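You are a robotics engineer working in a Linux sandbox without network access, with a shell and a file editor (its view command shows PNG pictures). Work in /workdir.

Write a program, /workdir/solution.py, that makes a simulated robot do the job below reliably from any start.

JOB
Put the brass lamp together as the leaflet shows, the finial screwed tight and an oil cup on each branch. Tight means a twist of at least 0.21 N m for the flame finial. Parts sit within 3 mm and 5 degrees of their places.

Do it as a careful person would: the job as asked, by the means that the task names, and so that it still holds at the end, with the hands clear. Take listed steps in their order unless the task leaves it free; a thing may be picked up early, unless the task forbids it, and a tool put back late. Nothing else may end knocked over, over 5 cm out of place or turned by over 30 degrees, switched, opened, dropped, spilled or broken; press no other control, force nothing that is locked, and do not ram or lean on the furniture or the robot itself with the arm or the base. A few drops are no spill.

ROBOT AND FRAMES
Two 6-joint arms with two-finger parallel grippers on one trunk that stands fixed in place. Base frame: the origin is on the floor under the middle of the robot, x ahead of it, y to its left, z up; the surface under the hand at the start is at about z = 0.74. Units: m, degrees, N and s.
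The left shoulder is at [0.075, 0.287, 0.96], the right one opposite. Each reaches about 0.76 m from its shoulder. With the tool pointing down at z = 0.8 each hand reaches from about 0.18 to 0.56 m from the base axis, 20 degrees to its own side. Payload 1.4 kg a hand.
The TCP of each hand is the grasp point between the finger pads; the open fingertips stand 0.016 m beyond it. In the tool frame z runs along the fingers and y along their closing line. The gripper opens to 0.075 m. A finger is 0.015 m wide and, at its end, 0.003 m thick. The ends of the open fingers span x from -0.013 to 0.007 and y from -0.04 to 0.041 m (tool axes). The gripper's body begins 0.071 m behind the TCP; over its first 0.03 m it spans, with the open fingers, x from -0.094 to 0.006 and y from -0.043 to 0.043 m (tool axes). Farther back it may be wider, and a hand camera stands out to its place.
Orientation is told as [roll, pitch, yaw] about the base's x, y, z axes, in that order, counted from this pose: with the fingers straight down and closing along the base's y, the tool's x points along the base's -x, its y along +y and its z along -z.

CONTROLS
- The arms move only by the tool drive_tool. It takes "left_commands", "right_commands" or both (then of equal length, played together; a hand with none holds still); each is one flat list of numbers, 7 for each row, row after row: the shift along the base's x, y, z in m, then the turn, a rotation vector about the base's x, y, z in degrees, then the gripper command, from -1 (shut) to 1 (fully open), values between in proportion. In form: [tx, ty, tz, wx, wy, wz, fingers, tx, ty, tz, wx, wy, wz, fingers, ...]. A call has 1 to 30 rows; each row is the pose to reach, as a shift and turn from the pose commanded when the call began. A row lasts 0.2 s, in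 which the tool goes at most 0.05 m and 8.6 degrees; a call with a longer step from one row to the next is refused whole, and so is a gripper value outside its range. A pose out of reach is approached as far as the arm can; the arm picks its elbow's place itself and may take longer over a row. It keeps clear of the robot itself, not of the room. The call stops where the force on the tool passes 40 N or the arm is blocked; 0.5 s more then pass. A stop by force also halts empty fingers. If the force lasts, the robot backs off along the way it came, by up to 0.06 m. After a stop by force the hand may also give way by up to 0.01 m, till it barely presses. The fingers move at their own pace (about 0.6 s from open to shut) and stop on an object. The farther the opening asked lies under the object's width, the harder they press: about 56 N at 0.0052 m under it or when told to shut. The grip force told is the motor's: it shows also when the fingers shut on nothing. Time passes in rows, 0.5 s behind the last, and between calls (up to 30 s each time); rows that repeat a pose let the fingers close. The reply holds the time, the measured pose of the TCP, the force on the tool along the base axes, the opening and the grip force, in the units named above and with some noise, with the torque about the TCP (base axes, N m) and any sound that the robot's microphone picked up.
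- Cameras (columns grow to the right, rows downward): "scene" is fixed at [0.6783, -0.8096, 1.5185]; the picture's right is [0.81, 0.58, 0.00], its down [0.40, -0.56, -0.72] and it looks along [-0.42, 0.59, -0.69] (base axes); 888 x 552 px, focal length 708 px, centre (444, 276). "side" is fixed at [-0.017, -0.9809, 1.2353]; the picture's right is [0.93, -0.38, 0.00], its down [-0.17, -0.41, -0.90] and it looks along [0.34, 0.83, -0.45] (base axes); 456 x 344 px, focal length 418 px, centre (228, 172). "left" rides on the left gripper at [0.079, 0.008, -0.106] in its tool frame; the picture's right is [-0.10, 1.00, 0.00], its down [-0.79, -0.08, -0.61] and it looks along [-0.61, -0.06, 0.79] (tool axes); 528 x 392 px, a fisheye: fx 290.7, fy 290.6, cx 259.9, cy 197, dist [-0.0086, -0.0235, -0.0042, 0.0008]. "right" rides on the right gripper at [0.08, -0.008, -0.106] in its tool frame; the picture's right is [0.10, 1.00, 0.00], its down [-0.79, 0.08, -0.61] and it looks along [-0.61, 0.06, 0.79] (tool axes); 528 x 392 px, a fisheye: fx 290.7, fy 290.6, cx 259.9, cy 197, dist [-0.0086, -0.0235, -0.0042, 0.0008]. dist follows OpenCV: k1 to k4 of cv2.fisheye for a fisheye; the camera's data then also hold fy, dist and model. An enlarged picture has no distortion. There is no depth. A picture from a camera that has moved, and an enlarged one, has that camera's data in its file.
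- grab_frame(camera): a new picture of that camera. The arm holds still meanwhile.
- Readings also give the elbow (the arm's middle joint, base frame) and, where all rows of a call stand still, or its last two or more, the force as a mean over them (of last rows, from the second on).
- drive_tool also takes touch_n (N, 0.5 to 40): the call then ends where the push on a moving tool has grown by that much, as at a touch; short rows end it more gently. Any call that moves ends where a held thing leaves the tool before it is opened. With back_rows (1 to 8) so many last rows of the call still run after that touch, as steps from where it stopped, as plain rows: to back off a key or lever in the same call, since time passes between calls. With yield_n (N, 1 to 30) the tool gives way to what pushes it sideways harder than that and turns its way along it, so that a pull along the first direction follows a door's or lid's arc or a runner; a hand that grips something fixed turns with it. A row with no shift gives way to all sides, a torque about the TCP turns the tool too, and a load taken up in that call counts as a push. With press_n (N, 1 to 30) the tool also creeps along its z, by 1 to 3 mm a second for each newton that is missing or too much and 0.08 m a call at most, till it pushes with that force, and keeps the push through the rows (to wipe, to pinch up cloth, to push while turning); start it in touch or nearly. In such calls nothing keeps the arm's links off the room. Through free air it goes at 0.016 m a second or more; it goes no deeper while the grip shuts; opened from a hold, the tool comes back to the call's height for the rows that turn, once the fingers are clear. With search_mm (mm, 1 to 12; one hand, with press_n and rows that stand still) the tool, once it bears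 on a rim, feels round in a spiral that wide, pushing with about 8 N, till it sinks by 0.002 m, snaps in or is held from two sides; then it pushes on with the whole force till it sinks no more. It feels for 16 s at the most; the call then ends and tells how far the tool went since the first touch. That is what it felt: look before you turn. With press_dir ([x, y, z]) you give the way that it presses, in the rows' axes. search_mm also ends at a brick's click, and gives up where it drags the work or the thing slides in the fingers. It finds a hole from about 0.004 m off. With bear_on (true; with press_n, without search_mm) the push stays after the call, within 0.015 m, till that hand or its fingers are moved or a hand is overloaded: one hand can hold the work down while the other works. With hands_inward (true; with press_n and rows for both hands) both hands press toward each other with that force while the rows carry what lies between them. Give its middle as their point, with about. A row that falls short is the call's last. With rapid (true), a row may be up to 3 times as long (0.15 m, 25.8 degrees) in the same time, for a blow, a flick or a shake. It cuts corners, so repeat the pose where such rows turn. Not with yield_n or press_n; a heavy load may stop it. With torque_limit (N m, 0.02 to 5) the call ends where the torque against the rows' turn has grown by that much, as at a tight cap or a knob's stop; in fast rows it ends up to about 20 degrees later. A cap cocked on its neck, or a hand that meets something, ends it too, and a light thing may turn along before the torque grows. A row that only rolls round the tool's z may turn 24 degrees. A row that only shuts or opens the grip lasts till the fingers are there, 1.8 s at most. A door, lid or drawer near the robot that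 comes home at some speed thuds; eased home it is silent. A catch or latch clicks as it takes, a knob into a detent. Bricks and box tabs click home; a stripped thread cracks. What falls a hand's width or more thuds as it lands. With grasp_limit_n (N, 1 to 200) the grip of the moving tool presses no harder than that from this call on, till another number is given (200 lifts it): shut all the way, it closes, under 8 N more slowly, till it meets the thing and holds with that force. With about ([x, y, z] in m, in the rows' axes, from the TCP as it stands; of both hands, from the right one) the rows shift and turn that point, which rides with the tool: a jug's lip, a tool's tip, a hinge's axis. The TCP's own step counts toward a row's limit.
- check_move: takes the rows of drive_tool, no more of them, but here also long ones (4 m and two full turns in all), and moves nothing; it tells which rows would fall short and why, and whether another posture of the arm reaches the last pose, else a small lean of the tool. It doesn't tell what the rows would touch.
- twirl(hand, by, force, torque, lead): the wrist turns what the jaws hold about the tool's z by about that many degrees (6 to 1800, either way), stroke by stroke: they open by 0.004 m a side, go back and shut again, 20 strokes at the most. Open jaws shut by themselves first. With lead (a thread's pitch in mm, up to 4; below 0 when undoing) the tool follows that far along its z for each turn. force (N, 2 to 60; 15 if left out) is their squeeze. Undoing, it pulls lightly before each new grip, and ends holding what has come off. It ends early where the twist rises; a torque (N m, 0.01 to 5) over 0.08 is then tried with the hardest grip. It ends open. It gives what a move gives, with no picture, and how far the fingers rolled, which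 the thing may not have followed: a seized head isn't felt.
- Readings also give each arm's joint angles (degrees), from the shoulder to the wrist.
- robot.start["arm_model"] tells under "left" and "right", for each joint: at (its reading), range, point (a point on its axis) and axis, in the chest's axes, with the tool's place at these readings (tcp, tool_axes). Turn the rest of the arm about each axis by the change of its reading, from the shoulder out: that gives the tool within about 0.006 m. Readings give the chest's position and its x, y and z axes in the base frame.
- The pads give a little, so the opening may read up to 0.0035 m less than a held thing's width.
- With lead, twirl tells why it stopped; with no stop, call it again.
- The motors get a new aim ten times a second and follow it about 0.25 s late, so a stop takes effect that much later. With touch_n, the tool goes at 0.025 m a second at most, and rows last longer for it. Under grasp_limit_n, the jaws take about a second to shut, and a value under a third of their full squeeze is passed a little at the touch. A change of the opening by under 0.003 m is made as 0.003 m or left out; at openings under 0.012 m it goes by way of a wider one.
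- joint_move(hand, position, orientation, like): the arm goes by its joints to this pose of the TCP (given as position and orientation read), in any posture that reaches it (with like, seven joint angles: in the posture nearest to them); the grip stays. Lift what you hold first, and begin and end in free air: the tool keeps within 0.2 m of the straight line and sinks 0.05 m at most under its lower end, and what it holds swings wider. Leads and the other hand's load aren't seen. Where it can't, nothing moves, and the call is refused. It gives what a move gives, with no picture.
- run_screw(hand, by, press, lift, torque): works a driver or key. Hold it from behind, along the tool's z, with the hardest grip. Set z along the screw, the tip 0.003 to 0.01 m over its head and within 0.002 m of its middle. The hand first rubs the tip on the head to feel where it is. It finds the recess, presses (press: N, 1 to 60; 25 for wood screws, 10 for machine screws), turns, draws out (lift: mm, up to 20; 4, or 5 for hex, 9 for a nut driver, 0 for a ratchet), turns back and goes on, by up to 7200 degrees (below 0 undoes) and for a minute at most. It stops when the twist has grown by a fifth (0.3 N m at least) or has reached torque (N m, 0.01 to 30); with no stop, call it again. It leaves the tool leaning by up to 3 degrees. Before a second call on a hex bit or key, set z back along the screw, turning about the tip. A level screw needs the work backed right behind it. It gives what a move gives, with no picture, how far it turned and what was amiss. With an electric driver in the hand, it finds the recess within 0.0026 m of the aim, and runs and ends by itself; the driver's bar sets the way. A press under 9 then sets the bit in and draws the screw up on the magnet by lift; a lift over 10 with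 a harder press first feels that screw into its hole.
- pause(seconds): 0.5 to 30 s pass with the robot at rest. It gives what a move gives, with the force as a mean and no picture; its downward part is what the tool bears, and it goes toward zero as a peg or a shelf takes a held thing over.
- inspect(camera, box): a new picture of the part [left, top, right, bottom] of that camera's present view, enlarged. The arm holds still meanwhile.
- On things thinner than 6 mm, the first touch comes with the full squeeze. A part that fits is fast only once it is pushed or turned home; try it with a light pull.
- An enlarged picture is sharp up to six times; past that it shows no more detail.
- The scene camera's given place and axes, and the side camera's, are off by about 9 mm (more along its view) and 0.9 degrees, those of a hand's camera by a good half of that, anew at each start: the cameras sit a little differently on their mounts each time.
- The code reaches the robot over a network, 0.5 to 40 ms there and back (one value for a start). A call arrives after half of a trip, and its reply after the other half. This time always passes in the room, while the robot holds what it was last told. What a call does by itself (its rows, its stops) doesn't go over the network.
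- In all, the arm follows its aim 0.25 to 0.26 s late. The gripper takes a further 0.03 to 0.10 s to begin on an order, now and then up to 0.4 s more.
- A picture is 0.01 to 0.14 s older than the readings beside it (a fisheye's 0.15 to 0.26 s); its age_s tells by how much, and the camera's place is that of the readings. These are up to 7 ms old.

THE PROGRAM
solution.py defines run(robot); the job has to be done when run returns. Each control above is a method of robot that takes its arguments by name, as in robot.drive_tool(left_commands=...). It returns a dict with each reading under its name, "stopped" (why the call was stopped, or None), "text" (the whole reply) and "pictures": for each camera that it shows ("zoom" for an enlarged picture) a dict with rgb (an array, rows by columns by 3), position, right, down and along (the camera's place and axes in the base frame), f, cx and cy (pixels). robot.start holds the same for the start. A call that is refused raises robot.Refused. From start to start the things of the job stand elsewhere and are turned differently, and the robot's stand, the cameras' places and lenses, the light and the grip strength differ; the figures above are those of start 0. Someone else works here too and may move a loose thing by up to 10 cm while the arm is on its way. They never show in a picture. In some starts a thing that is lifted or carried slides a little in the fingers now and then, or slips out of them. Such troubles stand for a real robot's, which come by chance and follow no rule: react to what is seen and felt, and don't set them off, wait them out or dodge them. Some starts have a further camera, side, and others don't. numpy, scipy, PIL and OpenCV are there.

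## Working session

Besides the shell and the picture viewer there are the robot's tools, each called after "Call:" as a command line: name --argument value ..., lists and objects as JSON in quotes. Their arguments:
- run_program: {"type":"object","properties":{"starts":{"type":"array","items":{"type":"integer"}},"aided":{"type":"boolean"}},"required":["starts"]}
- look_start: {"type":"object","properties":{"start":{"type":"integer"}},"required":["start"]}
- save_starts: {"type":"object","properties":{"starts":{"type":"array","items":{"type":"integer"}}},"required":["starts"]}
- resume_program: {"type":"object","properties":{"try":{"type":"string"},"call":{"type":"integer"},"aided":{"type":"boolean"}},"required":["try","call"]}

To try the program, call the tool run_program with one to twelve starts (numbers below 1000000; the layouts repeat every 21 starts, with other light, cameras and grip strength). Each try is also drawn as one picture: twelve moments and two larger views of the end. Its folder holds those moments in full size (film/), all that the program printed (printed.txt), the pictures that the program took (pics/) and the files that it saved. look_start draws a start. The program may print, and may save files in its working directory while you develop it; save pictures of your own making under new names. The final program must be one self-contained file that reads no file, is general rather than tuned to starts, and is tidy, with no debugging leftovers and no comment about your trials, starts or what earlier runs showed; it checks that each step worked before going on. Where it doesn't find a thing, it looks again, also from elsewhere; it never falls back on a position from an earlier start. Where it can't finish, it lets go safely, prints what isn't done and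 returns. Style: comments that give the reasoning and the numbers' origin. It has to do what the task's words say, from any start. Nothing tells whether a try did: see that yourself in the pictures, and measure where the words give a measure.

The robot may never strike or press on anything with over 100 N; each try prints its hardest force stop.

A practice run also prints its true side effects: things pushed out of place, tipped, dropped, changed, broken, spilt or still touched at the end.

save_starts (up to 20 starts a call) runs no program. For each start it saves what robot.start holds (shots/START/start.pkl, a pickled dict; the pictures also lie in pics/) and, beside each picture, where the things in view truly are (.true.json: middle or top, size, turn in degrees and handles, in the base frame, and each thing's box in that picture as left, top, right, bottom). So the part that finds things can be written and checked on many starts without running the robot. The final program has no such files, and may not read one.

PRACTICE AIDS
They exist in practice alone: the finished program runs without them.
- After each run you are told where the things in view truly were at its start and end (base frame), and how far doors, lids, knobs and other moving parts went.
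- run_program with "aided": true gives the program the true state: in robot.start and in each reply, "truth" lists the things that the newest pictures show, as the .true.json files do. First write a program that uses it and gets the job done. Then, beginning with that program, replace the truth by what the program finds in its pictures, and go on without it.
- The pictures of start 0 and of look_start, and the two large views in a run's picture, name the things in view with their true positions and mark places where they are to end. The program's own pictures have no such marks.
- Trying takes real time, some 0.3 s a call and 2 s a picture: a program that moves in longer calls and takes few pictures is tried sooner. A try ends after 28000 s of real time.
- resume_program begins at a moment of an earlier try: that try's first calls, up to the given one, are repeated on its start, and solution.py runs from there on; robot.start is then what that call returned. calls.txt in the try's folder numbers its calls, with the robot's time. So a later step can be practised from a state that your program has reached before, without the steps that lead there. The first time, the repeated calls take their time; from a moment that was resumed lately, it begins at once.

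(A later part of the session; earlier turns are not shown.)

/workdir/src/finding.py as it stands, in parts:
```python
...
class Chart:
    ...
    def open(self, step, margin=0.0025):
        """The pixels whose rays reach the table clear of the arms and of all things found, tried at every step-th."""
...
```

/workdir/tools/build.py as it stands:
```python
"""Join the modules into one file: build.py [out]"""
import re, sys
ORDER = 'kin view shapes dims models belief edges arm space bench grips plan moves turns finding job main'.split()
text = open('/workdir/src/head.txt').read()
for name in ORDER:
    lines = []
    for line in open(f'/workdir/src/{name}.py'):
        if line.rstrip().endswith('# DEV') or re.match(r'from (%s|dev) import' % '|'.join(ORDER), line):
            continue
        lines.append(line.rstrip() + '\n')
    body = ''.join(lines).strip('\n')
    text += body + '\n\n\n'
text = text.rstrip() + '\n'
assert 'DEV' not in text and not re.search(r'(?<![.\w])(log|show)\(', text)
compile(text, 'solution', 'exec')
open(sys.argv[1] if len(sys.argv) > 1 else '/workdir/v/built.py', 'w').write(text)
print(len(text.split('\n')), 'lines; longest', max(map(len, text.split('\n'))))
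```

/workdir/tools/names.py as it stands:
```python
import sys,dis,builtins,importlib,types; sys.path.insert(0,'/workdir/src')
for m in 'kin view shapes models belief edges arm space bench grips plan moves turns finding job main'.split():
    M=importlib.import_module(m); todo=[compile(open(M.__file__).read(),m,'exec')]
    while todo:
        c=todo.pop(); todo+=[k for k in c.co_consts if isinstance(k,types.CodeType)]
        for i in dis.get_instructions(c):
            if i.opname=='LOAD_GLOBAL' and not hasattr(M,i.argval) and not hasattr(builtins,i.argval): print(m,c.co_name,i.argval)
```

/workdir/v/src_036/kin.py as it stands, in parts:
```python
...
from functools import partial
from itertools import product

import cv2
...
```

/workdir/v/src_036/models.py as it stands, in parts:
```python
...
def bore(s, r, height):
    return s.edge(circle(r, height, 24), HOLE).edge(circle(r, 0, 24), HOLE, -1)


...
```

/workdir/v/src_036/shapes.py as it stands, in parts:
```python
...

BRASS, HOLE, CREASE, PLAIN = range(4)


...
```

```bash
cd /workdir; cp src/dims.py v/dims_old.py; cat > v/dims_new.py <<'E'
# --- The drawn shapes ----------------------------------------------------------------------------------------

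# All in mm, fitted to the outlines in enlarged pictures. Pairs are radius and height of a turned profile,
# from the bottom up, unless told otherwise. A part with a bore has that as its last pair.
DIMS = {
    'foot': [(74.7, 2.3), (74.89, 6.68), (64.0, 8.0), (61.0, 11.0), (60.01, 15.62), (48.25, 20.61), (34.14, 26.34),
             (19.0, 32.0), (19.0, 36.0), (22.48, 37.03), (21.05, 40.52)],
    'rod': [(3.97, 41.0), (3.98, 205.0), (3.97, 205.2), (3.8, 217.31), (2.93, 219.0)],
    # The pan, then the hub in it.
    'dish': [(10.0, 0.0), (27.0, 1.6), (41.0, 4.6), (49.94, 10.5), (50.07, 11.01), (12.0, 19.0), (11.0, 20.0),
             (4.48, 20.0)],
    # Of the stems and the bead, the lower half.
    'stout': [(10.46, 0.0), (11.48, 1.69), (9.9, 4.91), (7.25, 7.48), (11.09, 9.63), (10.05, 10.93), (16.59, 14.87),
              (19.36, 17.52), (4.52, 40.0)],
    'slim': [(10.47, 0.0), (11.48, 1.68), (8.04, 7.71), (7.9, 9.88), (11.04, 12.0), (8.74, 13.87), (11.25, 18.67),
             (13.19, 22.27), (4.52, 50.0)],
    'bead': [(9.88, 0.0), (13.37, 1.97), (14.94, 5.01), (14.91, 7.0), (4.56, 14.0)],
    # The disc; the radii between which a socket lies; a socket's half width, and the bore.
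    'ring': [(28.99, 18.0), (12.14, 24.8), (4.83, 4.52)],
    # The long rows are five-pointed rims: a height, and the radii from a point to the notch beside it.
    'bowl': [(12.0, 0.0), (30.8, 3.0), (8.7, 42.5, 42.4, 38.8, 37.6, 37.2), (16.3, 51.7, 51.4, 45.1, 43.3, 43.3),
             (12.0, 25.0), (11.0, 26.0), (4.46, 26.0)],
    'cup': [(11.61, 0.0), (12.21, 0.61), (8.72, 6.55), (8.38, 10.02), (15.78, 12.91),
            (16.14, 18.5, 19.59, 18.91, 18.99, 17.5), (28.0, 25.07, 24.86, 22.39, 21.48, 21.6), (3.8, 0.0)],
    'finial': [(11.65, 0.0), (13.06, 1.35), (12.85, 9.94), (7.67, 14.34), (6.08, 16.29), (5.88, 20.66),
               (6.5, 19.21), (15.14, 29.41), (15.51, 33.55), (10.54, 45.83), (0.83, 58.39),     # the flat flame
               (3.0, 0.6), (4.47, 0.0)],                        # its half thickness and its bevel; the bore
    'branch': [(5.91, 4.39, 16.0), (-3.83, 9.8, 5.78, 16.44),   # the tenon and the block over it
               (4.98,), (3.87, 14.08), (10.59, 25.03), (15.86, 26.89), (26.6, 25.51), (36.23, 8.67),
               (45.08, 7.28), (54.52, 8.06), (59.06, 13.95),    # the tube: its radius, and x, z along it
               (59.91,), (6.0, 16.71), (9.93, 19.62), (9.95, 21.72), (3.97, 28.61), (2.6, 30.66),   # x; collar and pin
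               (19.79, 15.34, 6.99, 1.42)],                     # the eye: x, z, radius and half thickness
    # Cuts across a finger, in tool axes: z, x of the front and the back, y of the inner face, and the
    # thickness at the front and the back.
    'finger': [(16.0, 4.79, -4.66, 0.0, 1.8, 1.8), (14.4, 6.33, -6.33, -0.24, 2.72, 2.31),
               (-12.92, 6.59, -30.9, 0.69, 6.58, 4.0), (-35.0, 6.9, -52.97, 1.97, 14.29, 6.0),
               (-56.0, 8.22, -85.0, 2.88, 20.8, 10.0)],
}
E
python3 - <<'E'
a={};b={}
exec(open('/workdir/v/dims_old.py').read(),a); exec(open('/workdir/v/dims_new.py').read(),b); print(a['DIMS']==b['DIMS'])
E
cp v/dims_new.py src/dims.py; sed -n 60,151p src/kin.py; sed -n 40,193p src/shapes.py; sed -n 1,27p src/edges.py; cat src/belief.py
```

```text
True
def heading(v):
    return np.degrees(np.arctan2(v[..., 1], v[..., 0]))


def pose(R=np.eye(3), p=(0, 0, 0)):
    T = np.zeros(np.broadcast_shapes(np.shape(R)[:-2], np.shape(p)[:-1]) + (4, 4))
    T[..., :3, :3], T[..., :3, 3], T[..., 3, 3] = R, p, 1
    return T


def inv(T):
    back = np.swapaxes(T[..., :3, :3], -1, -2)
    return pose(back, -(back @ T[..., :3, 3:])[..., 0])


def apply(T, points):
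    """The points (one, or a list) as each of the poses carries them."""
    points = np.asarray(points)
    return points @ np.swapaxes(T[..., :3, :3], -1, -2) + (T[..., None, :3, 3] if points.ndim > 1 else T[..., :3, 3])


def shifted(T, by):
    return pose(T[..., :3, :3], T[..., :3, 3] + by)


def about(point, R):
    """The turn R about a point."""
    return pose(R, point - R @ point)


def tilted(azimuth, tilt):
    """The tool leaning by tilt from straight down, its fingers toward azimuth and its camera underneath."""
    return turn(UP, azimuth) @ turn([0, -1, 0], tilt) @ DOWN


# --- The arms' geometry, in closed form: lengths and joint ranges as robot.start['arm_model'] gives them -----

SHOULDER = {'left': np.array([0.06, 0.3, 0.96]), 'right': np.array([0.06, -0.3, 0.96])}
MIRROR = {'left': -1.0, 'right': 1.0}
UPPER, FORE, FORE_BEND, WRIST = 0.264, 0.2523, np.radians(13.76), 0.074
STRETCH = UPPER + FORE - 0.004              # any straighter, the elbow hunts and the tool with it by a centimetre
TCP = np.array([0.044, 0.0, 0.1663])        # from the wrist's middle, in tool axes
Q_LOW = np.array([-148, -88, 2, -88, 2, -118.0])
Q_HIGH = np.array([173, 118, 175, 88, 178, 118.0])


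def forward(side, q):
    """For six joint angles: the tool's pose, a point on each joint's axis, and these axes."""
    s = MIRROR[side]
    a = np.moveaxis(np.radians(q), -1, 0)[..., None]
    out = np.cos(a[0]) * [1, 0, 0] + np.sin(a[0]) * [0, s, 0]
    across = np.cross(UP, out)

    def link(pitch):
        return out * np.sin(pitch) + UP * np.cos(pitch)

    shoulder = SHOULDER[side] + 0.02 * out
    elbow = shoulder + UPPER * link(a[1])
    knuckle = elbow + FORE * link(a[1] + a[2] - FORE_BEND)
    u, w = link(a[1] + a[2] + a[3]), link(a[1] + a[2] + a[3] + np.pi / 2)
    wrist = knuckle + WRIST * u
    z = u * np.sin(a[4]) + s * across * np.cos(a[4])
    x = w * np.cos(a[5]) + s * np.cross(z, w) * np.sin(a[5])
    R = np.stack([x, np.cross(z, x), z], -1)
    return (pose(R, wrist + R @ TCP), np.stack([SHOULDER[side] + 0 * out, shoulder, elbow, knuckle, wrist, wrist], -2),
            np.stack([s * UP + 0 * out, across, across, across, s * w, s * z], -2))


def inverse(side, T, zeros=0.0):
    """Joint readings for a tool pose, and the room left: degrees to a joint's end or mm to the usable stretch."""
    s = MIRROR[side]
    R = T[..., :3, :3]
    W = T[..., :3, 3] - R @ TCP - SHOULDER[side]
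    out = unit(W * [1, 1, 0])
    x, z = R[..., 0], R[..., 2]
    sideways = np.arcsin(np.clip((z * np.cross(UP, out)).sum(-1), -1, 1))
    pitch = np.arctan2((z * out).sum(-1), z[..., 2])
    pitch = np.where(pitch < -np.pi / 3, pitch + 2 * np.pi, pitch)
    w = out * np.cos(pitch)[..., None] - UP * np.sin(pitch)[..., None]
    roll = np.arctan2((x * np.cross(z, w)).sum(-1), (x * w).sum(-1))
    r, v = norm(W[..., :2]) - 0.02 - WRIST * np.sin(pitch), W[..., 2] - WRIST * np.cos(pitch)
    span = np.hypot(r, v)
    bend = np.arccos(np.clip((span ** 2 - UPPER ** 2 - FORE ** 2) / (2 * UPPER * FORE), -1, 1))
    lift = np.arctan2(r, v) - np.arctan2(FORE * np.sin(bend), UPPER + FORE * np.cos(bend))
    q = np.degrees(np.stack([s * np.arctan2(W[..., 1], W[..., 0]), lift, bend + FORE_BEND,
                             pitch - lift - bend - FORE_BEND, np.pi / 2 - s * sideways, s * roll], -1)) - zeros
    return q, np.minimum(np.minimum(q - Q_LOW, Q_HIGH - q).min(-1), (STRETCH - span) * 1000)


def read_pose(reply, side):
    R = Rotation.from_euler('xyz', reply[side + '_orientation'], degrees=True).as_matrix() @ DOWN
    return pose(R, reply[side + '_position'])
    def finish(self):
        self.lines = np.vstack(self.lines) if self.lines else np.zeros((0, 4), int)
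        self.centre = (self.pts.min(0) + self.pts.max(0)) / 2
        self.radius = np.linalg.norm(self.pts - self.centre, axis=1).max()
        self.detail = 0.0015 if self.kind == PLAIN else self.radius / 14
        return self

    def bounds(self):
        """Supporting planes of each piece: its own faces where they are few, else an even choice of them."""
        if self.planes is None:
            planes, balls = [], []
            for h in self.hulls:
                P = self.pts[h]
                hull = ConvexHull(P, qhull_options='QJ')
                tri = P[hull.simplices]
                area = np.linalg.norm(np.cross(tri[:, 1] - tri[:, 0], tri[:, 2] - tri[:, 0]), axis=1)
                normals = hull.equations[:, :3]
                chosen, near = [], np.full(len(normals), -1.0)
                for _ in range(48):
                    chosen.append(normals[np.argmax((1 - near) * area ** 0.25)])
                    near = np.maximum(near, normals @ chosen[-1])
                N = np.array(chosen)
                planes.append(np.column_stack([N, (P @ N.T).max(0)]))
                c = (P.min(0) + P.max(0)) / 2
                balls.append([*c, np.linalg.norm(P - c, axis=1).max()])
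            self.planes, self.balls = np.array(planes), np.array(balls)
        return self.planes, self.balls

    def skin(self):
        """Points about 2 mm apart on the surface. The mouths of the bowls stay open."""
        if self.cloud is None:
            step, found = max(0.002, self.radius / 25), []
            for h in self.hulls[:self.solid]:
                hull = ConvexHull(self.pts[h], qhull_options='QJ')
                for corners in self.pts[h][hull.simplices]:
                    if np.abs(corners[:, 2] - self.mouth).max() > 0.0003:
                        n = int(norm(corners - np.roll(corners, 1, 0)).max() / step * 1.5) + 1
                        i, j = np.triu_indices(n + 1)
                        found.append(np.stack([i, j - i, n - j], 1) / n @ corners)
            found = np.vstack(found)
            self.cloud = found[np.unique(np.rint(found / step), axis=0, return_index=True)[1]]
        return self.cloud

    def hides(self, eye, X, margin):
        """Which of the points X the shape, grown by margin, hides from the eye (all in its own axes)."""
        out = np.zeros(len(X), bool)
        D = X - eye
        L2 = (D * D).sum(1)
        c = self.centre - eye
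        t = np.clip(D @ c / L2, 0, 1)
        if not (np.linalg.norm(D * t[:, None] - c, axis=1) < self.radius + margin).any():
            return out
        planes, balls = self.bounds()
        C = balls[:, :3] - eye
        along = D @ C.T
        t = np.clip(along / L2[:, None], 0, 1)
        i, h = np.nonzero((C * C).sum(1) - 2 * t * along + t * t * L2[:, None] < (balls[:, 3] + margin) ** 2)
        room = (planes[..., 3] + margin - planes[..., :3] @ eye)[h]
        rate = np.einsum('ijk,ik->ij', planes[h, :, :3], D[i])
        t = room / np.where(np.abs(rate) < 1e-12, 1e-12, rate)
        enter = np.where(rate < 0, t, 0).max(1)
        leave = np.where(rate >= 0, t, 1).min(1)
        out[i[enter < leave]] = True
        return out

    def flat(self, T, size):
        """Outline polygons and mask as a pinhole camera aimed at the shape sees them; T: shape in the camera."""
        P = apply(T, self.pts)
        z = unit(apply(T, self.centre))
        x = unit(np.cross([0, 1, 0], z))
        Q = P @ np.stack([x, np.cross(z, x), z], 1)
        U = Q[:, :2] / np.maximum(Q[:, 2:], 0.01)
        U -= U.min(0)
        U = (U * (size / U.max()) + 4).astype(np.float32)
        mask = np.zeros((size + 9, size + 9), np.uint8)
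        loops = [h[cv2.convexHull(U[h], returnPoints=False)[:, 0]] for h in self.hulls]
        fixed = (U * 16).astype(np.int32)
        for loop in loops:
            cv2.fillConvexPoly(mask, fixed[loop], 1, cv2.LINE_8, 4)
        return P, U, loops, mask

    def contour(self, view, T, count, ends=False):
        """About count points of the outline and as many again, at most, of the sharp edges.

        Gives their ends and share along the model's edges, their pixels, outward normals and kinds."""
        P, U, loops, mask = self.flat(T, 360)
        a, b = np.concatenate(loops), np.concatenate([np.roll(loop, -1) for loop in loops])
        i, t = spaced(np.linalg.norm(U[b] - U[a], axis=1), 1300 / count)
        a, b = a[i], b[i]
        d = U[b] - U[a]
        out = d[:, ::-1] * [1, -1] / np.linalg.norm(d, axis=1, keepdims=True)
        probe = np.rint(U[a] + d * t[:, None] + 2.0 * out).astype(int)
        keep = mask[probe[:, 1], probe[:, 0]] == 0
        a, b, t = a[keep], b[keep], t[keep]
        kind = np.full(len(a), self.kind)
        if len(self.lines):
            eye = inv(T)[:3, 3]
            sight = eye - self.pts[self.lines[:, 0]]
            L = self.lines[sight[:, 2] * self.lines[:, 3] > 0.12 * np.linalg.norm(sight, axis=1)]
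            if len(L):
                i, u = spaced(np.linalg.norm(U[L[:, 1]] - U[L[:, 0]], axis=1), 1000 / count)
                L = L[i]
                X = self.pts[L[:, 0]] * (1 - u[:, None]) + self.pts[L[:, 1]] * u[:, None]
                keep = ~self.hides(eye, X + np.outer(L[:, 3], [0, 0, 0.0004]), -0.0003)
                a, b = np.concatenate([a, L[keep, 1]]), np.concatenate([b, L[keep, 0]])
                t, kind = np.concatenate([t, 1 - u[keep]]), np.concatenate([kind, L[keep, 2]])
        D = P[b] - P[a]
        X = P[a] + D * t[:, None]
        px = view.project(X)
        d = view.project(X + 0.01 * D) - px
        normal = d[:, ::-1] * [1, -1] / (np.linalg.norm(d, axis=1, keepdims=True) + 1e-12)
        if ends: return a, b, t, px, normal, kind  # DEV
        return self.pts[a] * (1 - t[:, None]) + self.pts[b] * t[:, None], px, normal, kind


def spaced(lengths, step):
    """Evenly spaced places along a chain of edges: edge numbers and shares."""
    ends = np.cumsum(lengths)
    s = np.arange(step / 2, ends[-1], step)
    i = np.searchsorted(ends, s)
    return i, 1 - (ends[i] - s) / lengths[i]


def circle(r, z, n=36, at=(0, 0)):
    a = np.arange(n) * 2 * np.pi / n
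    return np.stack([at[0] + r * np.cos(a), at[1] + r * np.sin(a), 0 * a + z], 1)


def ball(r, n=60):
    z = 1 - (2 * np.arange(n) + 1) / n
    a = np.arange(n) * 2.399963
    return r * np.stack([np.sqrt(1 - z * z) * np.cos(a), np.sqrt(1 - z * z) * np.sin(a), z], 1)


def rounded_box(low, high, r):
    low, high = np.array(low, float), np.array(high, float)
    corner = np.array([[1, 0, 0], [0, 1, 0], [0, 0, 1], [.71, .71, 0], [.71, 0, .71], [0, .71, .71], [.58, .58, .58]])
    signs = np.array([[x, y, z] for x in (-1, 1) for y in (-1, 1) for z in (-1, 1)])
    return (low + high) / 2 + signs[:, None] * ((high - low) / 2 - r + r * corner)


def lobed(shape, levels, floor):
    """A five-lipped bowl. Each level: height, and the radii 0, 3, 12, 24 and 36 degrees from a lip."""
    angles = np.radians([0, 3, 12, 24, 36, 48, 60, 69] + 72 * np.arange(5)[:, None]).ravel()
    rings = []
    for z, *radii in levels:
        r = np.tile(np.array(radii)[[0, 1, 2, 3, 4, 3, 2, 1]], 5)
        rings.append(np.stack([r * np.cos(angles), r * np.sin(angles), 0 * r + z], 1))
    index = shape.points(rings)
    base = shape.points([circle(r, z, 20) for r, z in floor]).ravel()
    shape.hulls.append(np.concatenate([base, index.reshape(-1, 5, 8)[:, :, 2:7].ravel()]))
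    shape.hulls += [index[:, np.arange(8 * k - 2, 8 * k + 3)].ravel() for k in range(5)]
    shape.mouth = levels[-1][0] / 1000
    return shape.edge(rings[-1], CREASE)
from belief import *
from dev import *


# --- Fitting a shape to the edges in a picture ---------------------------------------------------------------

def brassiness(rgb):
    """Brass takes the blue out of whatever it mirrors, even the dark table; nothing else near it does."""
    return np.log((rgb[..., 1] + 5) / (rgb[..., 2] + 5))


def edge_score(inner, outer, step, kind):
    """How well a change of colour suits an edge of that kind, 0 to 1. step: the change right at the place."""
    light = (inner.sum(-1) + outer.sum(-1)) / 6 + 25
    sharp = np.sqrt((step * step).sum(-1)) / light
    sharp = sharp / (sharp + 0.12)
    b = brassiness(inner)
    within = np.clip(0.5 + 2.5 * b, 0.35, 1)    # never nothing: at a grazing angle brass looks white
    brass = within * (0.55 + 0.45 * np.clip((b - brassiness(outer)) / 0.35, -0.6, 1))
    hole = np.clip((outer[..., 1] - inner[..., 1]) / light * 2.5, 0, 1)
    return sharp * np.choose(kind, [brass, hole, 0.6 * within, 0.8])


class Trace:
    """The edges of one shape in one picture, pulled from a first guess onto what the picture shows.

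    camera and guess are poses in the base frame, cov is the doubt of the guess against the camera, and
from models import *


# --- What is known of every pose, and how well ---------------------------------------------------------------

def doubt(shift, degrees, axes=np.eye(3)):
    """Covariance of a pose from its doubts (m, degrees) along the given axes."""
    C = np.zeros((6, 6))
    C[:3, :3] = axes * np.square(shift) @ axes.T
    C[3:, 3:] = axes * np.square(np.radians(degrees)) @ axes.T
    return C


def lever(r):
    """How the small motion (shift, turn) of one point shows at another, r away on the same body."""
    J = np.eye(6)
    J[:3, 3:] = [[0, r[2], -r[1]], [-r[2], 0, r[0]], [r[1], -r[0], 0]]
    return J


def difference(T, base):
    return np.concatenate([T[:3, 3] - base[:3, 3], rotvec(T[:3, :3] @ base[:3, :3].T)])


def nudged(T, x):
    return pose(rot(x[3:]) @ T[..., :3, :3], T[..., :3, 3] + x[:3])


class Belief:
    """One Kalman filter over the cameras, the arms' errors and the parts.

    A picture only tells where a thing is against its camera. The filter shares each such reading out, so
    that a look at a known part also corrects the arm that carries the camera."""

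    def __init__(self):
        self.members, self.cov = [], np.zeros((0, 0))

    def enrol(self, member, size):
        self.members.append(member)
        self.cov = np.pad(self.cov, (0, size))
        return slice(len(self.cov) - size, len(self.cov))

    def against(self, frame, other, at):
        """How the frame moves against the other (or the room) at a point, for each unknown."""
        return frame.motion(at) - (other.motion(at) if other else 0)

    def spread(self, frame, other, at):
        H = self.against(frame, other, at)
        return H @ self.cov @ H.T

    def learn(self, frame, other, T, A, b):
        """Take in a reading: near the pose T, the frame's log likelihood has slope b and curvature A."""
        seen = inv(other.T) @ T
        moved = np.zeros(len(self.cov))
        for _ in range(3):
            H = self.against(frame, other, frame.T[:3, 3])
            gain = self.cov @ H.T @ np.linalg.inv(np.eye(6) + A @ H @ self.cov @ H.T)
            step = gain @ (b + A @ (difference(other.T @ seen, frame.T) + H @ moved)) - moved
            moved += step
            for member in self.members:
                member.nudge(step[member.index])
        self.cov = self.cov - gain @ A @ H @ self.cov
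        self.cov = (self.cov + self.cov.T) / 2


class Frame:
    """A pose that rides on a parent frame, or stands in the room."""

    def __init__(self, belief, T, cov, parent=None):
        self.belief, self.index = belief, belief.enrol(self, 6)
        self.put(T, cov, parent)

    @property
    def T(self):
        return self.parent.T @ self.local if self.parent else self.local

    def axes(self):
        return np.kron(np.eye(2), self.parent.T[:3, :3] if self.parent else np.eye(3))

    def put(self, T, cov, parent=None):
        """Forget the past: the frame is at T with that doubt, both in base axes."""
        self.parent, self.local = parent, inv(parent.T) @ T if parent else T.copy()
        self.belief.cov[self.index] = self.belief.cov[:, self.index] = 0
        self.loosen(cov)

    def loosen(self, cov):
        self.belief.cov[self.index, self.index] += self.axes().T @ cov @ self.axes()

    def nudge(self, x):
        self.local = nudged(self.local, x)

    def motion(self, at):
        J = self.parent.motion(at) if self.parent else np.zeros((6, len(self.belief.cov)))
        J[:, self.index] = lever(at - self.T[:3, 3]) @ self.axes()
        return J
```

```bash
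cd /workdir; grep -rn "ends=True" tools src | head -5; grep -n "product" src/*.py | grep -v "^src/fit\|import"; tools/ed <<'E'
sub('shapes.py',
("def contour(self, view, T, count, ends=False):","def contour(self, view, T, count):"),
("Gives their ends and share along the model's edges, their pixels, outward normals and kinds.","Gives their places on the shape, their pixels, outward normals and kinds."),
("        if ends: return a, b, t, px, normal, kind  # DEV\n",""),
("BRASS, HOLE, CREASE, PLAIN = range(4)\n","BRASS, HOLE, CREASE, PLAIN = range(4)      # kinds of edge: a brass outline, a hole, a fold, any other outline\n"))
sub('kin.py',("from itertools import product\n",""))
E
cat > tools/unused.py <<'E'
import ast,re,sys
s=open(sys.argv[1]).read(); t=ast.parse(s); code=re.sub(r'#.*','',s)
names=set()
for n in ast.walk(t):
    if isinstance(n,(ast.FunctionDef,ast.ClassDef)): names.add(n.name)
    if isinstance(n,ast.Name) and isinstance(n.ctx,ast.Store): names.add(n.id)
    if isinstance(n,ast.Attribute) and isinstance(n.ctx,ast.Store): names.add(n.attr)
    if isinstance(n,ast.alias): names.add(n.asname or n.name)
    if isinstance(n,ast.arg): names.add(n.arg)
loads={n.id for n in ast.walk(t) if isinstance(n,ast.Name) and isinstance(n.ctx,ast.Load)}|{n.attr for n in ast.walk(t) if isinstance(n,ast.Attribute) and isinstance(n.ctx,ast.Load)}
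print('never read:',sorted(names-loads))
for f in ast.walk(t):
    if isinstance(f,ast.FunctionDef):
        st={n.id for n in ast.walk(f) if isinstance(n,ast.Name) and isinstance(n.ctx,ast.Store)}|{a.arg for a in f.args.args}
        ld={n.id for n in ast.walk(f) if isinstance(n,ast.Name) and isinstance(n.ctx,ast.Load)}
        if st-ld-{'_','self'}: print(f.name,st-ld-{'_','self'})
tops=[n.name for n in t.body if isinstance(n,(ast.FunctionDef,ast.ClassDef))]
print('dups',[n for n in set(tops) if tops.count(n)>1])
print('long',[(i+1,len(l)) for i,l in enumerate(s.split('\n')) if len(l)>130])
E
python3 tools/build.py && python3 tools/unused.py v/built.py
```

```text
2932 lines; longest 153
never read: ['_', '__init__', 'paper']
advance {'cost'}
bound {'pad'}
surcharge {'pad'}
dups []
long [(798, 138), (807, 132), (1045, 132), (1484, 131), (1586, 134), (1843, 153), (1884, 137), (1885, 135), (1907, 136), (2274, 139), (2447, 135), (2483, 136), (2749, 131)]
```

```bash
cd /workdir; cat /tmp/bash_jobs.1000/d105d60688ec/stdout | cut -c1-220; for n in 798 807 1045 1484 1586 1843 1884 1885 1907 2274 2447 2483 2749; do sed -n ${n}p v/built.py; done
```

```text
0 38s 322 ok di0.9 st1.1 ri0.9 sl0.3 br1.9 br2.2 br2.4@-40 fork br1.8 br2.7@-80 fork br1.9 bo0.4 be1.2 fi1.1 cu0.3 cu0.4 cu0.4 cu0.4
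1 42s 353 ok R(cu 0.0) R(fi 0.0) rake di0.9 st0.3 ri0.9 sl0.4 br1.5 br1.6 br1.8 br2.2 fork bo0.3 be1.1 fi1.7 cu0.2 cu0.2 cu0.5 cu4.0 R(cu 0.4) cu0.4
2 60s 368 ok R(cu 0.0) di0.9 st0.4 ri0.9 sl0.3 br1.6 br1.9 br2.4@-80 fork br1.6 br3.5@-80 R(br 1.0) br2.5@-100 fork br1.6 bo0.3 be1.2 fi1.7 cu0.2 cu0.2 cu0.3 cu3.2 R(cu 0.6) cu0.7
3 63s 356 ok di0.8 st0.5 ri0.9 sl0.3 br1.1 br1.8 br2.6@-40 fork br1.9 br12.@120 R(br 1.0) br2.6@80 fork br1.7 bo0.3 be1.1 fiinf R(fi 1.0) fi1.0 cu0.2 cu0.3 cu0.4 cu1.4
4 61s 357 ok R(br 0.0) rake R(br 0.0) rake R(br 0.0) di0.8 st0.4 ri0.9 sl0.4 br0.9 br1.7 br2.2 br2.6@40 fork br1.9 fork bo0.3 be1.2 fiinf R(fi 1.0) fi1.0 cu0.2 cu0.2 cu0.3 cu1.1
5 61s 333 ok di0.9 st0.4 ri0.9 sl0.4 br1.5 br1.6 br2.1 brinf R(br 1.1) br1.5 bo0.4 be1.1 fi1.6 cu0.2 cu0.2 cu0.5 cu0.8
6 96s 359 ok di0.8 st0.4 ri0.9 sl0.3 br1.1 br2.3@60 fork br1.6 br3.5@60 R(br 1.1) br2.5@80 fork br1.6 brinf R(br 1.0) br2.1@20 fork br1.5 bo0.3 be1.3 fi1.8 cu0.2 cu0.2 cu0.3 cu0.7
7 106s 360 ok R(br 0.0) rake di0.8 st0.3 ri0.9 sl0.4 br1.6 br2.7@40 fork br2.0 br3.2@20 R(br 1.0) br2.2@40 fork br1.5 brinf R(br 1.0) br2.6@-120 fork br1.6 bo0.3 be1.2 fi1.2 cu0.2 cu0.2 cu0.5 cu1.5
8 109s 346 ok di0.9 st0.4 ri0.8 sl0.4 br1.4 br1.5 brinf R(br 1.0) br1.6 brinf R(br 1.0) br2.1@40 fork br1.5 bo0.3 be1.2 fi1.8 cu0.2 cu0.2 cu0.3 cu2.3
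9 49s 340 ok R(br 0.0) di0.9 st0.3 ri0.9 sl0.4 br0.9 br2.1 br2.4 br2.8 R(br 1.0) br2.2@-20 fork br1.6 bo0.4 be1.1 fi1.6 cu0.2 cu0.2 cu0.3 cu0.4
10 66s 342 ok R(br 0.0) di0.9 st0.4 ri0.9 sl0.3 br0.8 br1.5 br1.9 brinf R(br 1.1) br2.3@60 fork br1.5 fork bo0.4 be1.2 fi1.1 cu0.2 cu0.2 cu0.5 cu0.7
11 70s 324 ok di0.9 st0.4 ri0.8 sl0.3 br1.6 br2.0 br3.1@60 fork br2.3 brinf R(br 1.0) br1.7 fork bo0.3 be1.1 fi1.4 cu0.2 cu0.2 cu0.3 cu1.3
12 72s 350 ok R(br 0.0) di0.9 st0.4 ri0.9 sl0.3 br1.3 br2.5@-80 fork br1.6 br3.2@-160 fork fork br2.1 brinf R(br 1.0) br1.6 bo0.3 be1.2 fi1.8 cu0.2 cu0.2 cu0.3 cu1.3
13 59s 330 ok di0.9 st0.3 ri0.9 sl0.3 br0.8 br1.7 br2.5@120 fork br1.6 brinf R(br 1.1) br1.8 fork bo0.3 be1.1 fi1.3 cu0.2 cu0.2 cu0.5 cu0.5
14 89s 351 ok di0.8 st0.3 ri0.9 sl0.3 br1.8 br1.8 br2.0 brinf R(br 1.0) br2.3@80 fork br1.5 bo0.4 be1.1 fi1.4 cu0.2 cu0.2 cu0.5 cu2.8 R(cu 0.5) cu0.6
15 113s 371 ok R(br 0.0) rake R(br 0.0) rake R(br 0.0) di0.9 st0.4 ri0.9 sl0.4 br1.6 br1.9 br1.9 brinf R(br 1.0) br2.6@-140 fork br1.5 bo0.3 be1.1 fi1.0 cu0.2 cu0.2 cu0.2 cu3.0 R(cu 0.6) cu0.6
16 91s 336 ok di0.8 st0.7 [no free way for the] st0.9 ri0.9 sl0.4 br1.9 br2.1 br2.6@-40 fork br1.9 brinf R(br 1.0) br2.3@80 fork br1.5 bo0.3 be1.2 fi1.0 cu0.2 cu0.2 cu0.3 cu0.6
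17 48s 347 ok R(br 0.0) rake R(br 0.0) di0.9 st0.4 ri0.9 sl0.3 br1.6 br1.6 br2.2 br2.6@100 fork br1.7 fork bo0.4 be1.2 fi1.7 cu0.1 cu0.2 cu1.2 cu3.0 R(cu 0.3) cu0.3
18 180s 446 ok R(br 0.0) rake R(br 0.0) rake R(br 0.0) rake R(br 0.0) R(br 0.0) R(br 0.0) R(br 0.0) rake R(br 0.0) di0.8 st0.3 ri0.9 sl0.4 br1.4 br2.6 R(br 1.1) br1.5 brinf R(br 1.1) br2.5@-100 fork br1.6 brinf R(br 1.1)
19 66s 355 ok di0.9 st0.4 ri0.9 sl0.4 br1.1 br1.9 br2.6@-40 fork br1.9 br2.8@-100 fork br1.9 bo0.4 be1.1 fiinf R(fi 0.9) fi0.9 cu0.2 cu0.3 cu0.7 cu2.5 [no free way for the] cu2.5
20 46s 366 ok R(cu 0.0) R(br 0.0) di0.8 st0.3 ri0.9 sl0.4 br1.4 br2.1 br2.5@20 fork br1.9 br3.2@-160 fork fork br2.0 bo0.3 be1.1 fi1.4 cu0.2 cu0.2 cu0.5 cu2.7 R(cu 0.7) cu0.7
                trial.T = nudged(best.T, draw.normal(0, [0.001] * 3 + [0.015, 0.015, 0.04]) + np.r_[ray, 0, 0, 0] * draw.normal(0, 0.015))
WEIGHT = {'dish': 1.8, 'stout': 1.45, 'ring': 3.0, 'slim': 1.2, 'branch': 1.0, 'bowl': 1.9, 'bead': 0.65, 'finial': 0.8, 'cup': 0.7}
            self.sag = self.sag + 0.45 * np.r_[np.clip(miss[:3], -0.006, 0.006), np.clip(miss[3:] @ self.read[:3, :3], -0.02, 0.02)]
    + [((-18.6 * x, -18.6 * y, 23.5), tuple(unit([x, y, k])), 4 + 5 * k, 1.5 + k) for x, y, _ in circle(1, 0, 5) for k in (0.5, 1)]
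        cost[near] += strain(arm, standoff(T[near], 0.04)) / 2 + np.where(low > 0.0008 - self.drop, np.maximum(-500 * low, 0), np.inf)
    thing.frame.put(shifted(spot, (thing.T - spot)[:3, 3] * [1, 1, 0]), resting(0.003, 0 if thing.kind in ROUND else 4) + TEETER * (thing.kind in LYING))
        bound = (start / 0.005 + 4 * np.exp(-hook / 0.004) + np.abs((apply(T, [0, 0, 0.016]) - thing.centre) @ np.cross(UP, out)) / 0.025
                 + sum(strain(arm, shifted(T, by)) for by in (0, 0.035 * UP, -length * out)) / 3 + thing.failed(arm, inv(thing.T) @ T))
        ends = [(Way(bench, thing, Spots(there[None]), there, 6, 200).cost / 3 + 8 * lengths[k] + 10 * max(far[k] - 0.6, 0), lengths[k])
        door = np.argmax([min(room, 0.005) + 0.1 * norm(difference(end, poses[k])[:3]) + 0.0001 * k for k, (end, room) in enumerate(ways)])
        poses = poses @ pose(turn(UP, draw.normal(0, 400 * scatter, len(poses))), draw.normal(0, scatter, (len(poses), 3)) * [1, 1, 0])
    image = cv2.resize((2 * chart.brass - 1).astype(np.float32) * chart.open(6), None, fx=scale, fy=scale, interpolation=cv2.INTER_AREA)
    if not any(shift_part(bench, other, None) for other in sorted(others, key=lambda t: round(min(effort(bench, thing, [t]), 9)))):
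```

```bash
cd /workdir; ls; ls src tools v | head -100; python3 tools/build.py; python3 tools/names.py; python3 tools/unused.py v/built.py; wc -l v/built.py
```

```text
pics
runs
shots
solution.py
src
start0
tools
v
src:
__pycache__
arm.py
arm0.py
belief.py
bench.py
dev.py
dims.py
edges.py
exp.py
finding.py
fit.py
grips.py
head.txt
job.py
kin.py
main.py
models.py
moves.py
plan.py
shapes.py
space.py
turns.py
view.py

tools:
__pycache__
build.py
ck.py
dbg.py
dry.py
dryall.sh
ed
fits.py
g.sh
heldup.py
ident1.py
ident2.py
ident3.py
ident4.py
ident5.py
kin_old.py
l.sh
law.py
lying.py
mont.py
names.py
ov.py
parfit.py
pc.py
pics.py
pp.py
rect.py
sagstat.py
sim0.py
slips.py
sol_full.py
sol_ident.py
sol_law.py
sub.py
t1.py
t10.py
t11.py
t12.py
t13.py
t14.py
t15.py
t16.py
t17.py
t18.py
t19.py
t2.py
t3.py
t4.py
t5.py
t6.py
t7.py
t8.py
t9.py
t93.py
t9b.py
tcal.py
tw.py
unused.py
wt.py

v:
a.png
armerr.pkl
b.png
bowls.pkl
built.py
c.png
d1.txt
d2.txt
dall.txt
dall_old.txt
dims0.py
dims_new.py
dims_old.py
2932 lines; longest 153
never read: ['_', '__init__', 'paper']
advance {'cost'}
bound {'pad'}
surcharge {'pad'}
dups []
long [(798, 138), (807, 132), (1045, 132), (1484, 131), (1586, 134), (1843, 153), (1884, 137), (1885, 135), (1907, 136), (2274, 139), (2447, 135), (2483, 136), (2749, 131)]
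2931 v/built.py
```

```bash
cd /workdir; cat tools/build.py; cat tools/ed; cat tools/sol_full.py
```

```text
"""Join the modules into one file: build.py [out]"""
import re, sys
ORDER = 'kin view shapes dims models belief edges arm space bench grips plan moves turns finding job main'.split()
text = open('/workdir/src/head.txt').read()
for name in ORDER:
    lines = []
    for line in open(f'/workdir/src/{name}.py'):
        if line.rstrip().endswith('# DEV') or re.match(r'from (%s|dev) import' % '|'.join(ORDER), line):
            continue
        lines.append(line.rstrip() + '\n')
    body = ''.join(lines).strip('\n')
    text += body + '\n\n\n'
text = text.rstrip() + '\n'
assert 'DEV' not in text and not re.search(r'(?<![.\w])(log|show)\(', text)
compile(text, 'solution', 'exec')
open(sys.argv[1] if len(sys.argv) > 1 else '/workdir/v/built.py', 'w').write(text)
print(len(text.split('\n')), 'lines; longest', max(map(len, text.split('\n'))))
#!/bin/bash
# ed <<'E' ... : python with sub() imported, cwd /workdir/src
cd /workdir/src; (echo "import sys; sys.path.insert(0,'/workdir/tools'); from sub import sub"; cat) | python3 -
import os; os.environ['OMP_NUM_THREADS']=os.environ['OPENBLAS_NUM_THREADS']='1'
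import sys; sys.path.insert(0,'/workdir/src')
from exp import *
cv2.setNumThreads(1)
@guarded
def run(robot):
    DEV.cap=2600
    try: main.run(Counted(robot))
    finally: b=DEV.bench; log('LEFT',[s[0] for s in steps_left(b)]); audit(b)
```

```bash
cd /workdir; for n in 798 807 1045 1484 1586 1843 1884 1885 1907 2274 2447 2483 2749; do sed -n "${n}p" v/built.py; done; grep -n "def advance" -A28 v/built.py; grep -n "def advance" -A32 src/job.py
```

```text
                trial.T = nudged(best.T, draw.normal(0, [0.001] * 3 + [0.015, 0.015, 0.04]) + np.r_[ray, 0, 0, 0] * draw.normal(0, 0.015))
WEIGHT = {'dish': 1.8, 'stout': 1.45, 'ring': 3.0, 'slim': 1.2, 'branch': 1.0, 'bowl': 1.9, 'bead': 0.65, 'finial': 0.8, 'cup': 0.7}
            self.sag = self.sag + 0.45 * np.r_[np.clip(miss[:3], -0.006, 0.006), np.clip(miss[3:] @ self.read[:3, :3], -0.02, 0.02)]
    + [((-18.6 * x, -18.6 * y, 23.5), tuple(unit([x, y, k])), 4 + 5 * k, 1.5 + k) for x, y, _ in circle(1, 0, 5) for k in (0.5, 1)]
        cost[near] += strain(arm, standoff(T[near], 0.04)) / 2 + np.where(low > 0.0008 - self.drop, np.maximum(-500 * low, 0), np.inf)
    thing.frame.put(shifted(spot, (thing.T - spot)[:3, 3] * [1, 1, 0]), resting(0.003, 0 if thing.kind in ROUND else 4) + TEETER * (thing.kind in LYING))
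        bound = (start / 0.005 + 4 * np.exp(-hook / 0.004) + np.abs((apply(T, [0, 0, 0.016]) - thing.centre) @ np.cross(UP, out)) / 0.025
                 + sum(strain(arm, shifted(T, by)) for by in (0, 0.035 * UP, -length * out)) / 3 + thing.failed(arm, inv(thing.T) @ T))
        ends = [(Way(bench, thing, Spots(there[None]), there, 6, 200).cost / 3 + 8 * lengths[k] + 10 * max(far[k] - 0.6, 0), lengths[k])
        door = np.argmax([min(room, 0.005) + 0.1 * norm(difference(end, poses[k])[:3]) + 0.0001 * k for k, (end, room) in enumerate(ways)])
        poses = poses @ pose(turn(UP, draw.normal(0, 400 * scatter, len(poses))), draw.normal(0, scatter, (len(poses), 3)) * [1, 1, 0])
    image = cv2.resize((2 * chart.brass - 1).astype(np.float32) * chart.open(6), None, fx=scale, fy=scale, interpolation=cv2.INTER_AREA)
    if not any(shift_part(bench, other, None) for other in sorted(others, key=lambda t: round(min(effort(bench, thing, [t]), 9)))):
2773:def advance(bench, kind):
2774-    """Take one step toward fitting a part of this kind: fit it, or make that possible."""
2775-    seats, best = seats_for(bench, kind), (np.inf, None, None, 0)
2776-    for degrees in ring_turns(bench):
2777-        toll = 0.5 * bool(degrees) + abs(degrees) / 250
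2778-        with supposing(bench, ring=degrees):
2779-            for thing in bench.loose(kind):
2780-                way = Way(bench, thing, seats, limit=best[0] - toll)
2781-                best = (way.cost + toll, thing, way, degrees) if way.arm else best
2782-        if best[0] < toll + 1.6:
2783-            break
2784-    cost, thing, way, degrees = best
2785-    if way is None or way.cost > FAIR:
2786-        anywhere = seats
2787-        if len(ring_turns(bench)) > 1:
2788-            anywhere = Seats(kind, bench.fitted('ring') * 12, pose(YAWS[::2]) @ SOCKETS[0], ignore=bench.fitted(kind))
2789-        for other in sorted(bench.loose(kind), key=lambda t: t is not thing):
2790-            if shift_part(bench, other, anywhere, way.cost if way else np.inf):
2791-                return
2792-    if way is None:
2793-        return ease(bench, min(bench.loose(kind), key=lambda t: effort(bench, t, neighbours(bench, t))))
2794-    if degrees:
2795-        return turn_ring(bench, degrees)
2796-    take(bench, way.arm, thing, way.grip)
2797-    try:
2798-        fitting = Fitting(bench, way.arm, seats)
2799-    except Trouble:     # it sits in the fingers otherwise than planned
2800-        return put_down(bench, way.arm, free_spots(bench, thing))
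2801-    fitting.run()
132:def advance(bench, kind):
133-    """Take one step toward fitting a part of this kind: fit it, or make that possible."""
134-    seats, best = seats_for(bench, kind), (np.inf, None, None, 0)
135-    for degrees in ring_turns(bench):
136-        toll = 0.5 * bool(degrees) + abs(degrees) / 250
137-        with supposing(bench, ring=degrees):
138-            for thing in bench.loose(kind):
139-                way = Way(bench, thing, seats, limit=best[0] - toll)
140-                best = (way.cost + toll, thing, way, degrees) if way.arm else best
141-        if best[0] < toll + 1.6:
142-            break
143-    cost, thing, way, degrees = best
144-    log('PLAN', kind, cost, way and (way.arm.side, way.grip, way.seat), degrees)  # DEV
145-    if way is None or way.cost > FAIR:
146-        anywhere = seats
147-        if len(ring_turns(bench)) > 1:
148-            anywhere = Seats(kind, bench.fitted('ring') * 12, pose(YAWS[::2]) @ SOCKETS[0], ignore=bench.fitted(kind))
149-        for other in sorted(bench.loose(kind), key=lambda t: t is not thing):
150-            if shift_part(bench, other, anywhere, way.cost if way else np.inf):
151-                return
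152-    if way is None:
153-        return ease(bench, min(bench.loose(kind), key=lambda t: effort(bench, t, neighbours(bench, t))))
154-    if degrees:
155-        return turn_ring(bench, degrees)
156-    take(bench, way.arm, thing, way.grip)
157-    try:
158-        fitting = Fitting(bench, way.arm, seats)
159-    except Trouble:     # it sits in the fingers otherwise than planned
160-        return put_down(bench, way.arm, free_spots(bench, thing))
161-    fitting.run()
162-
163-
164-def aim_branches(bench):
```

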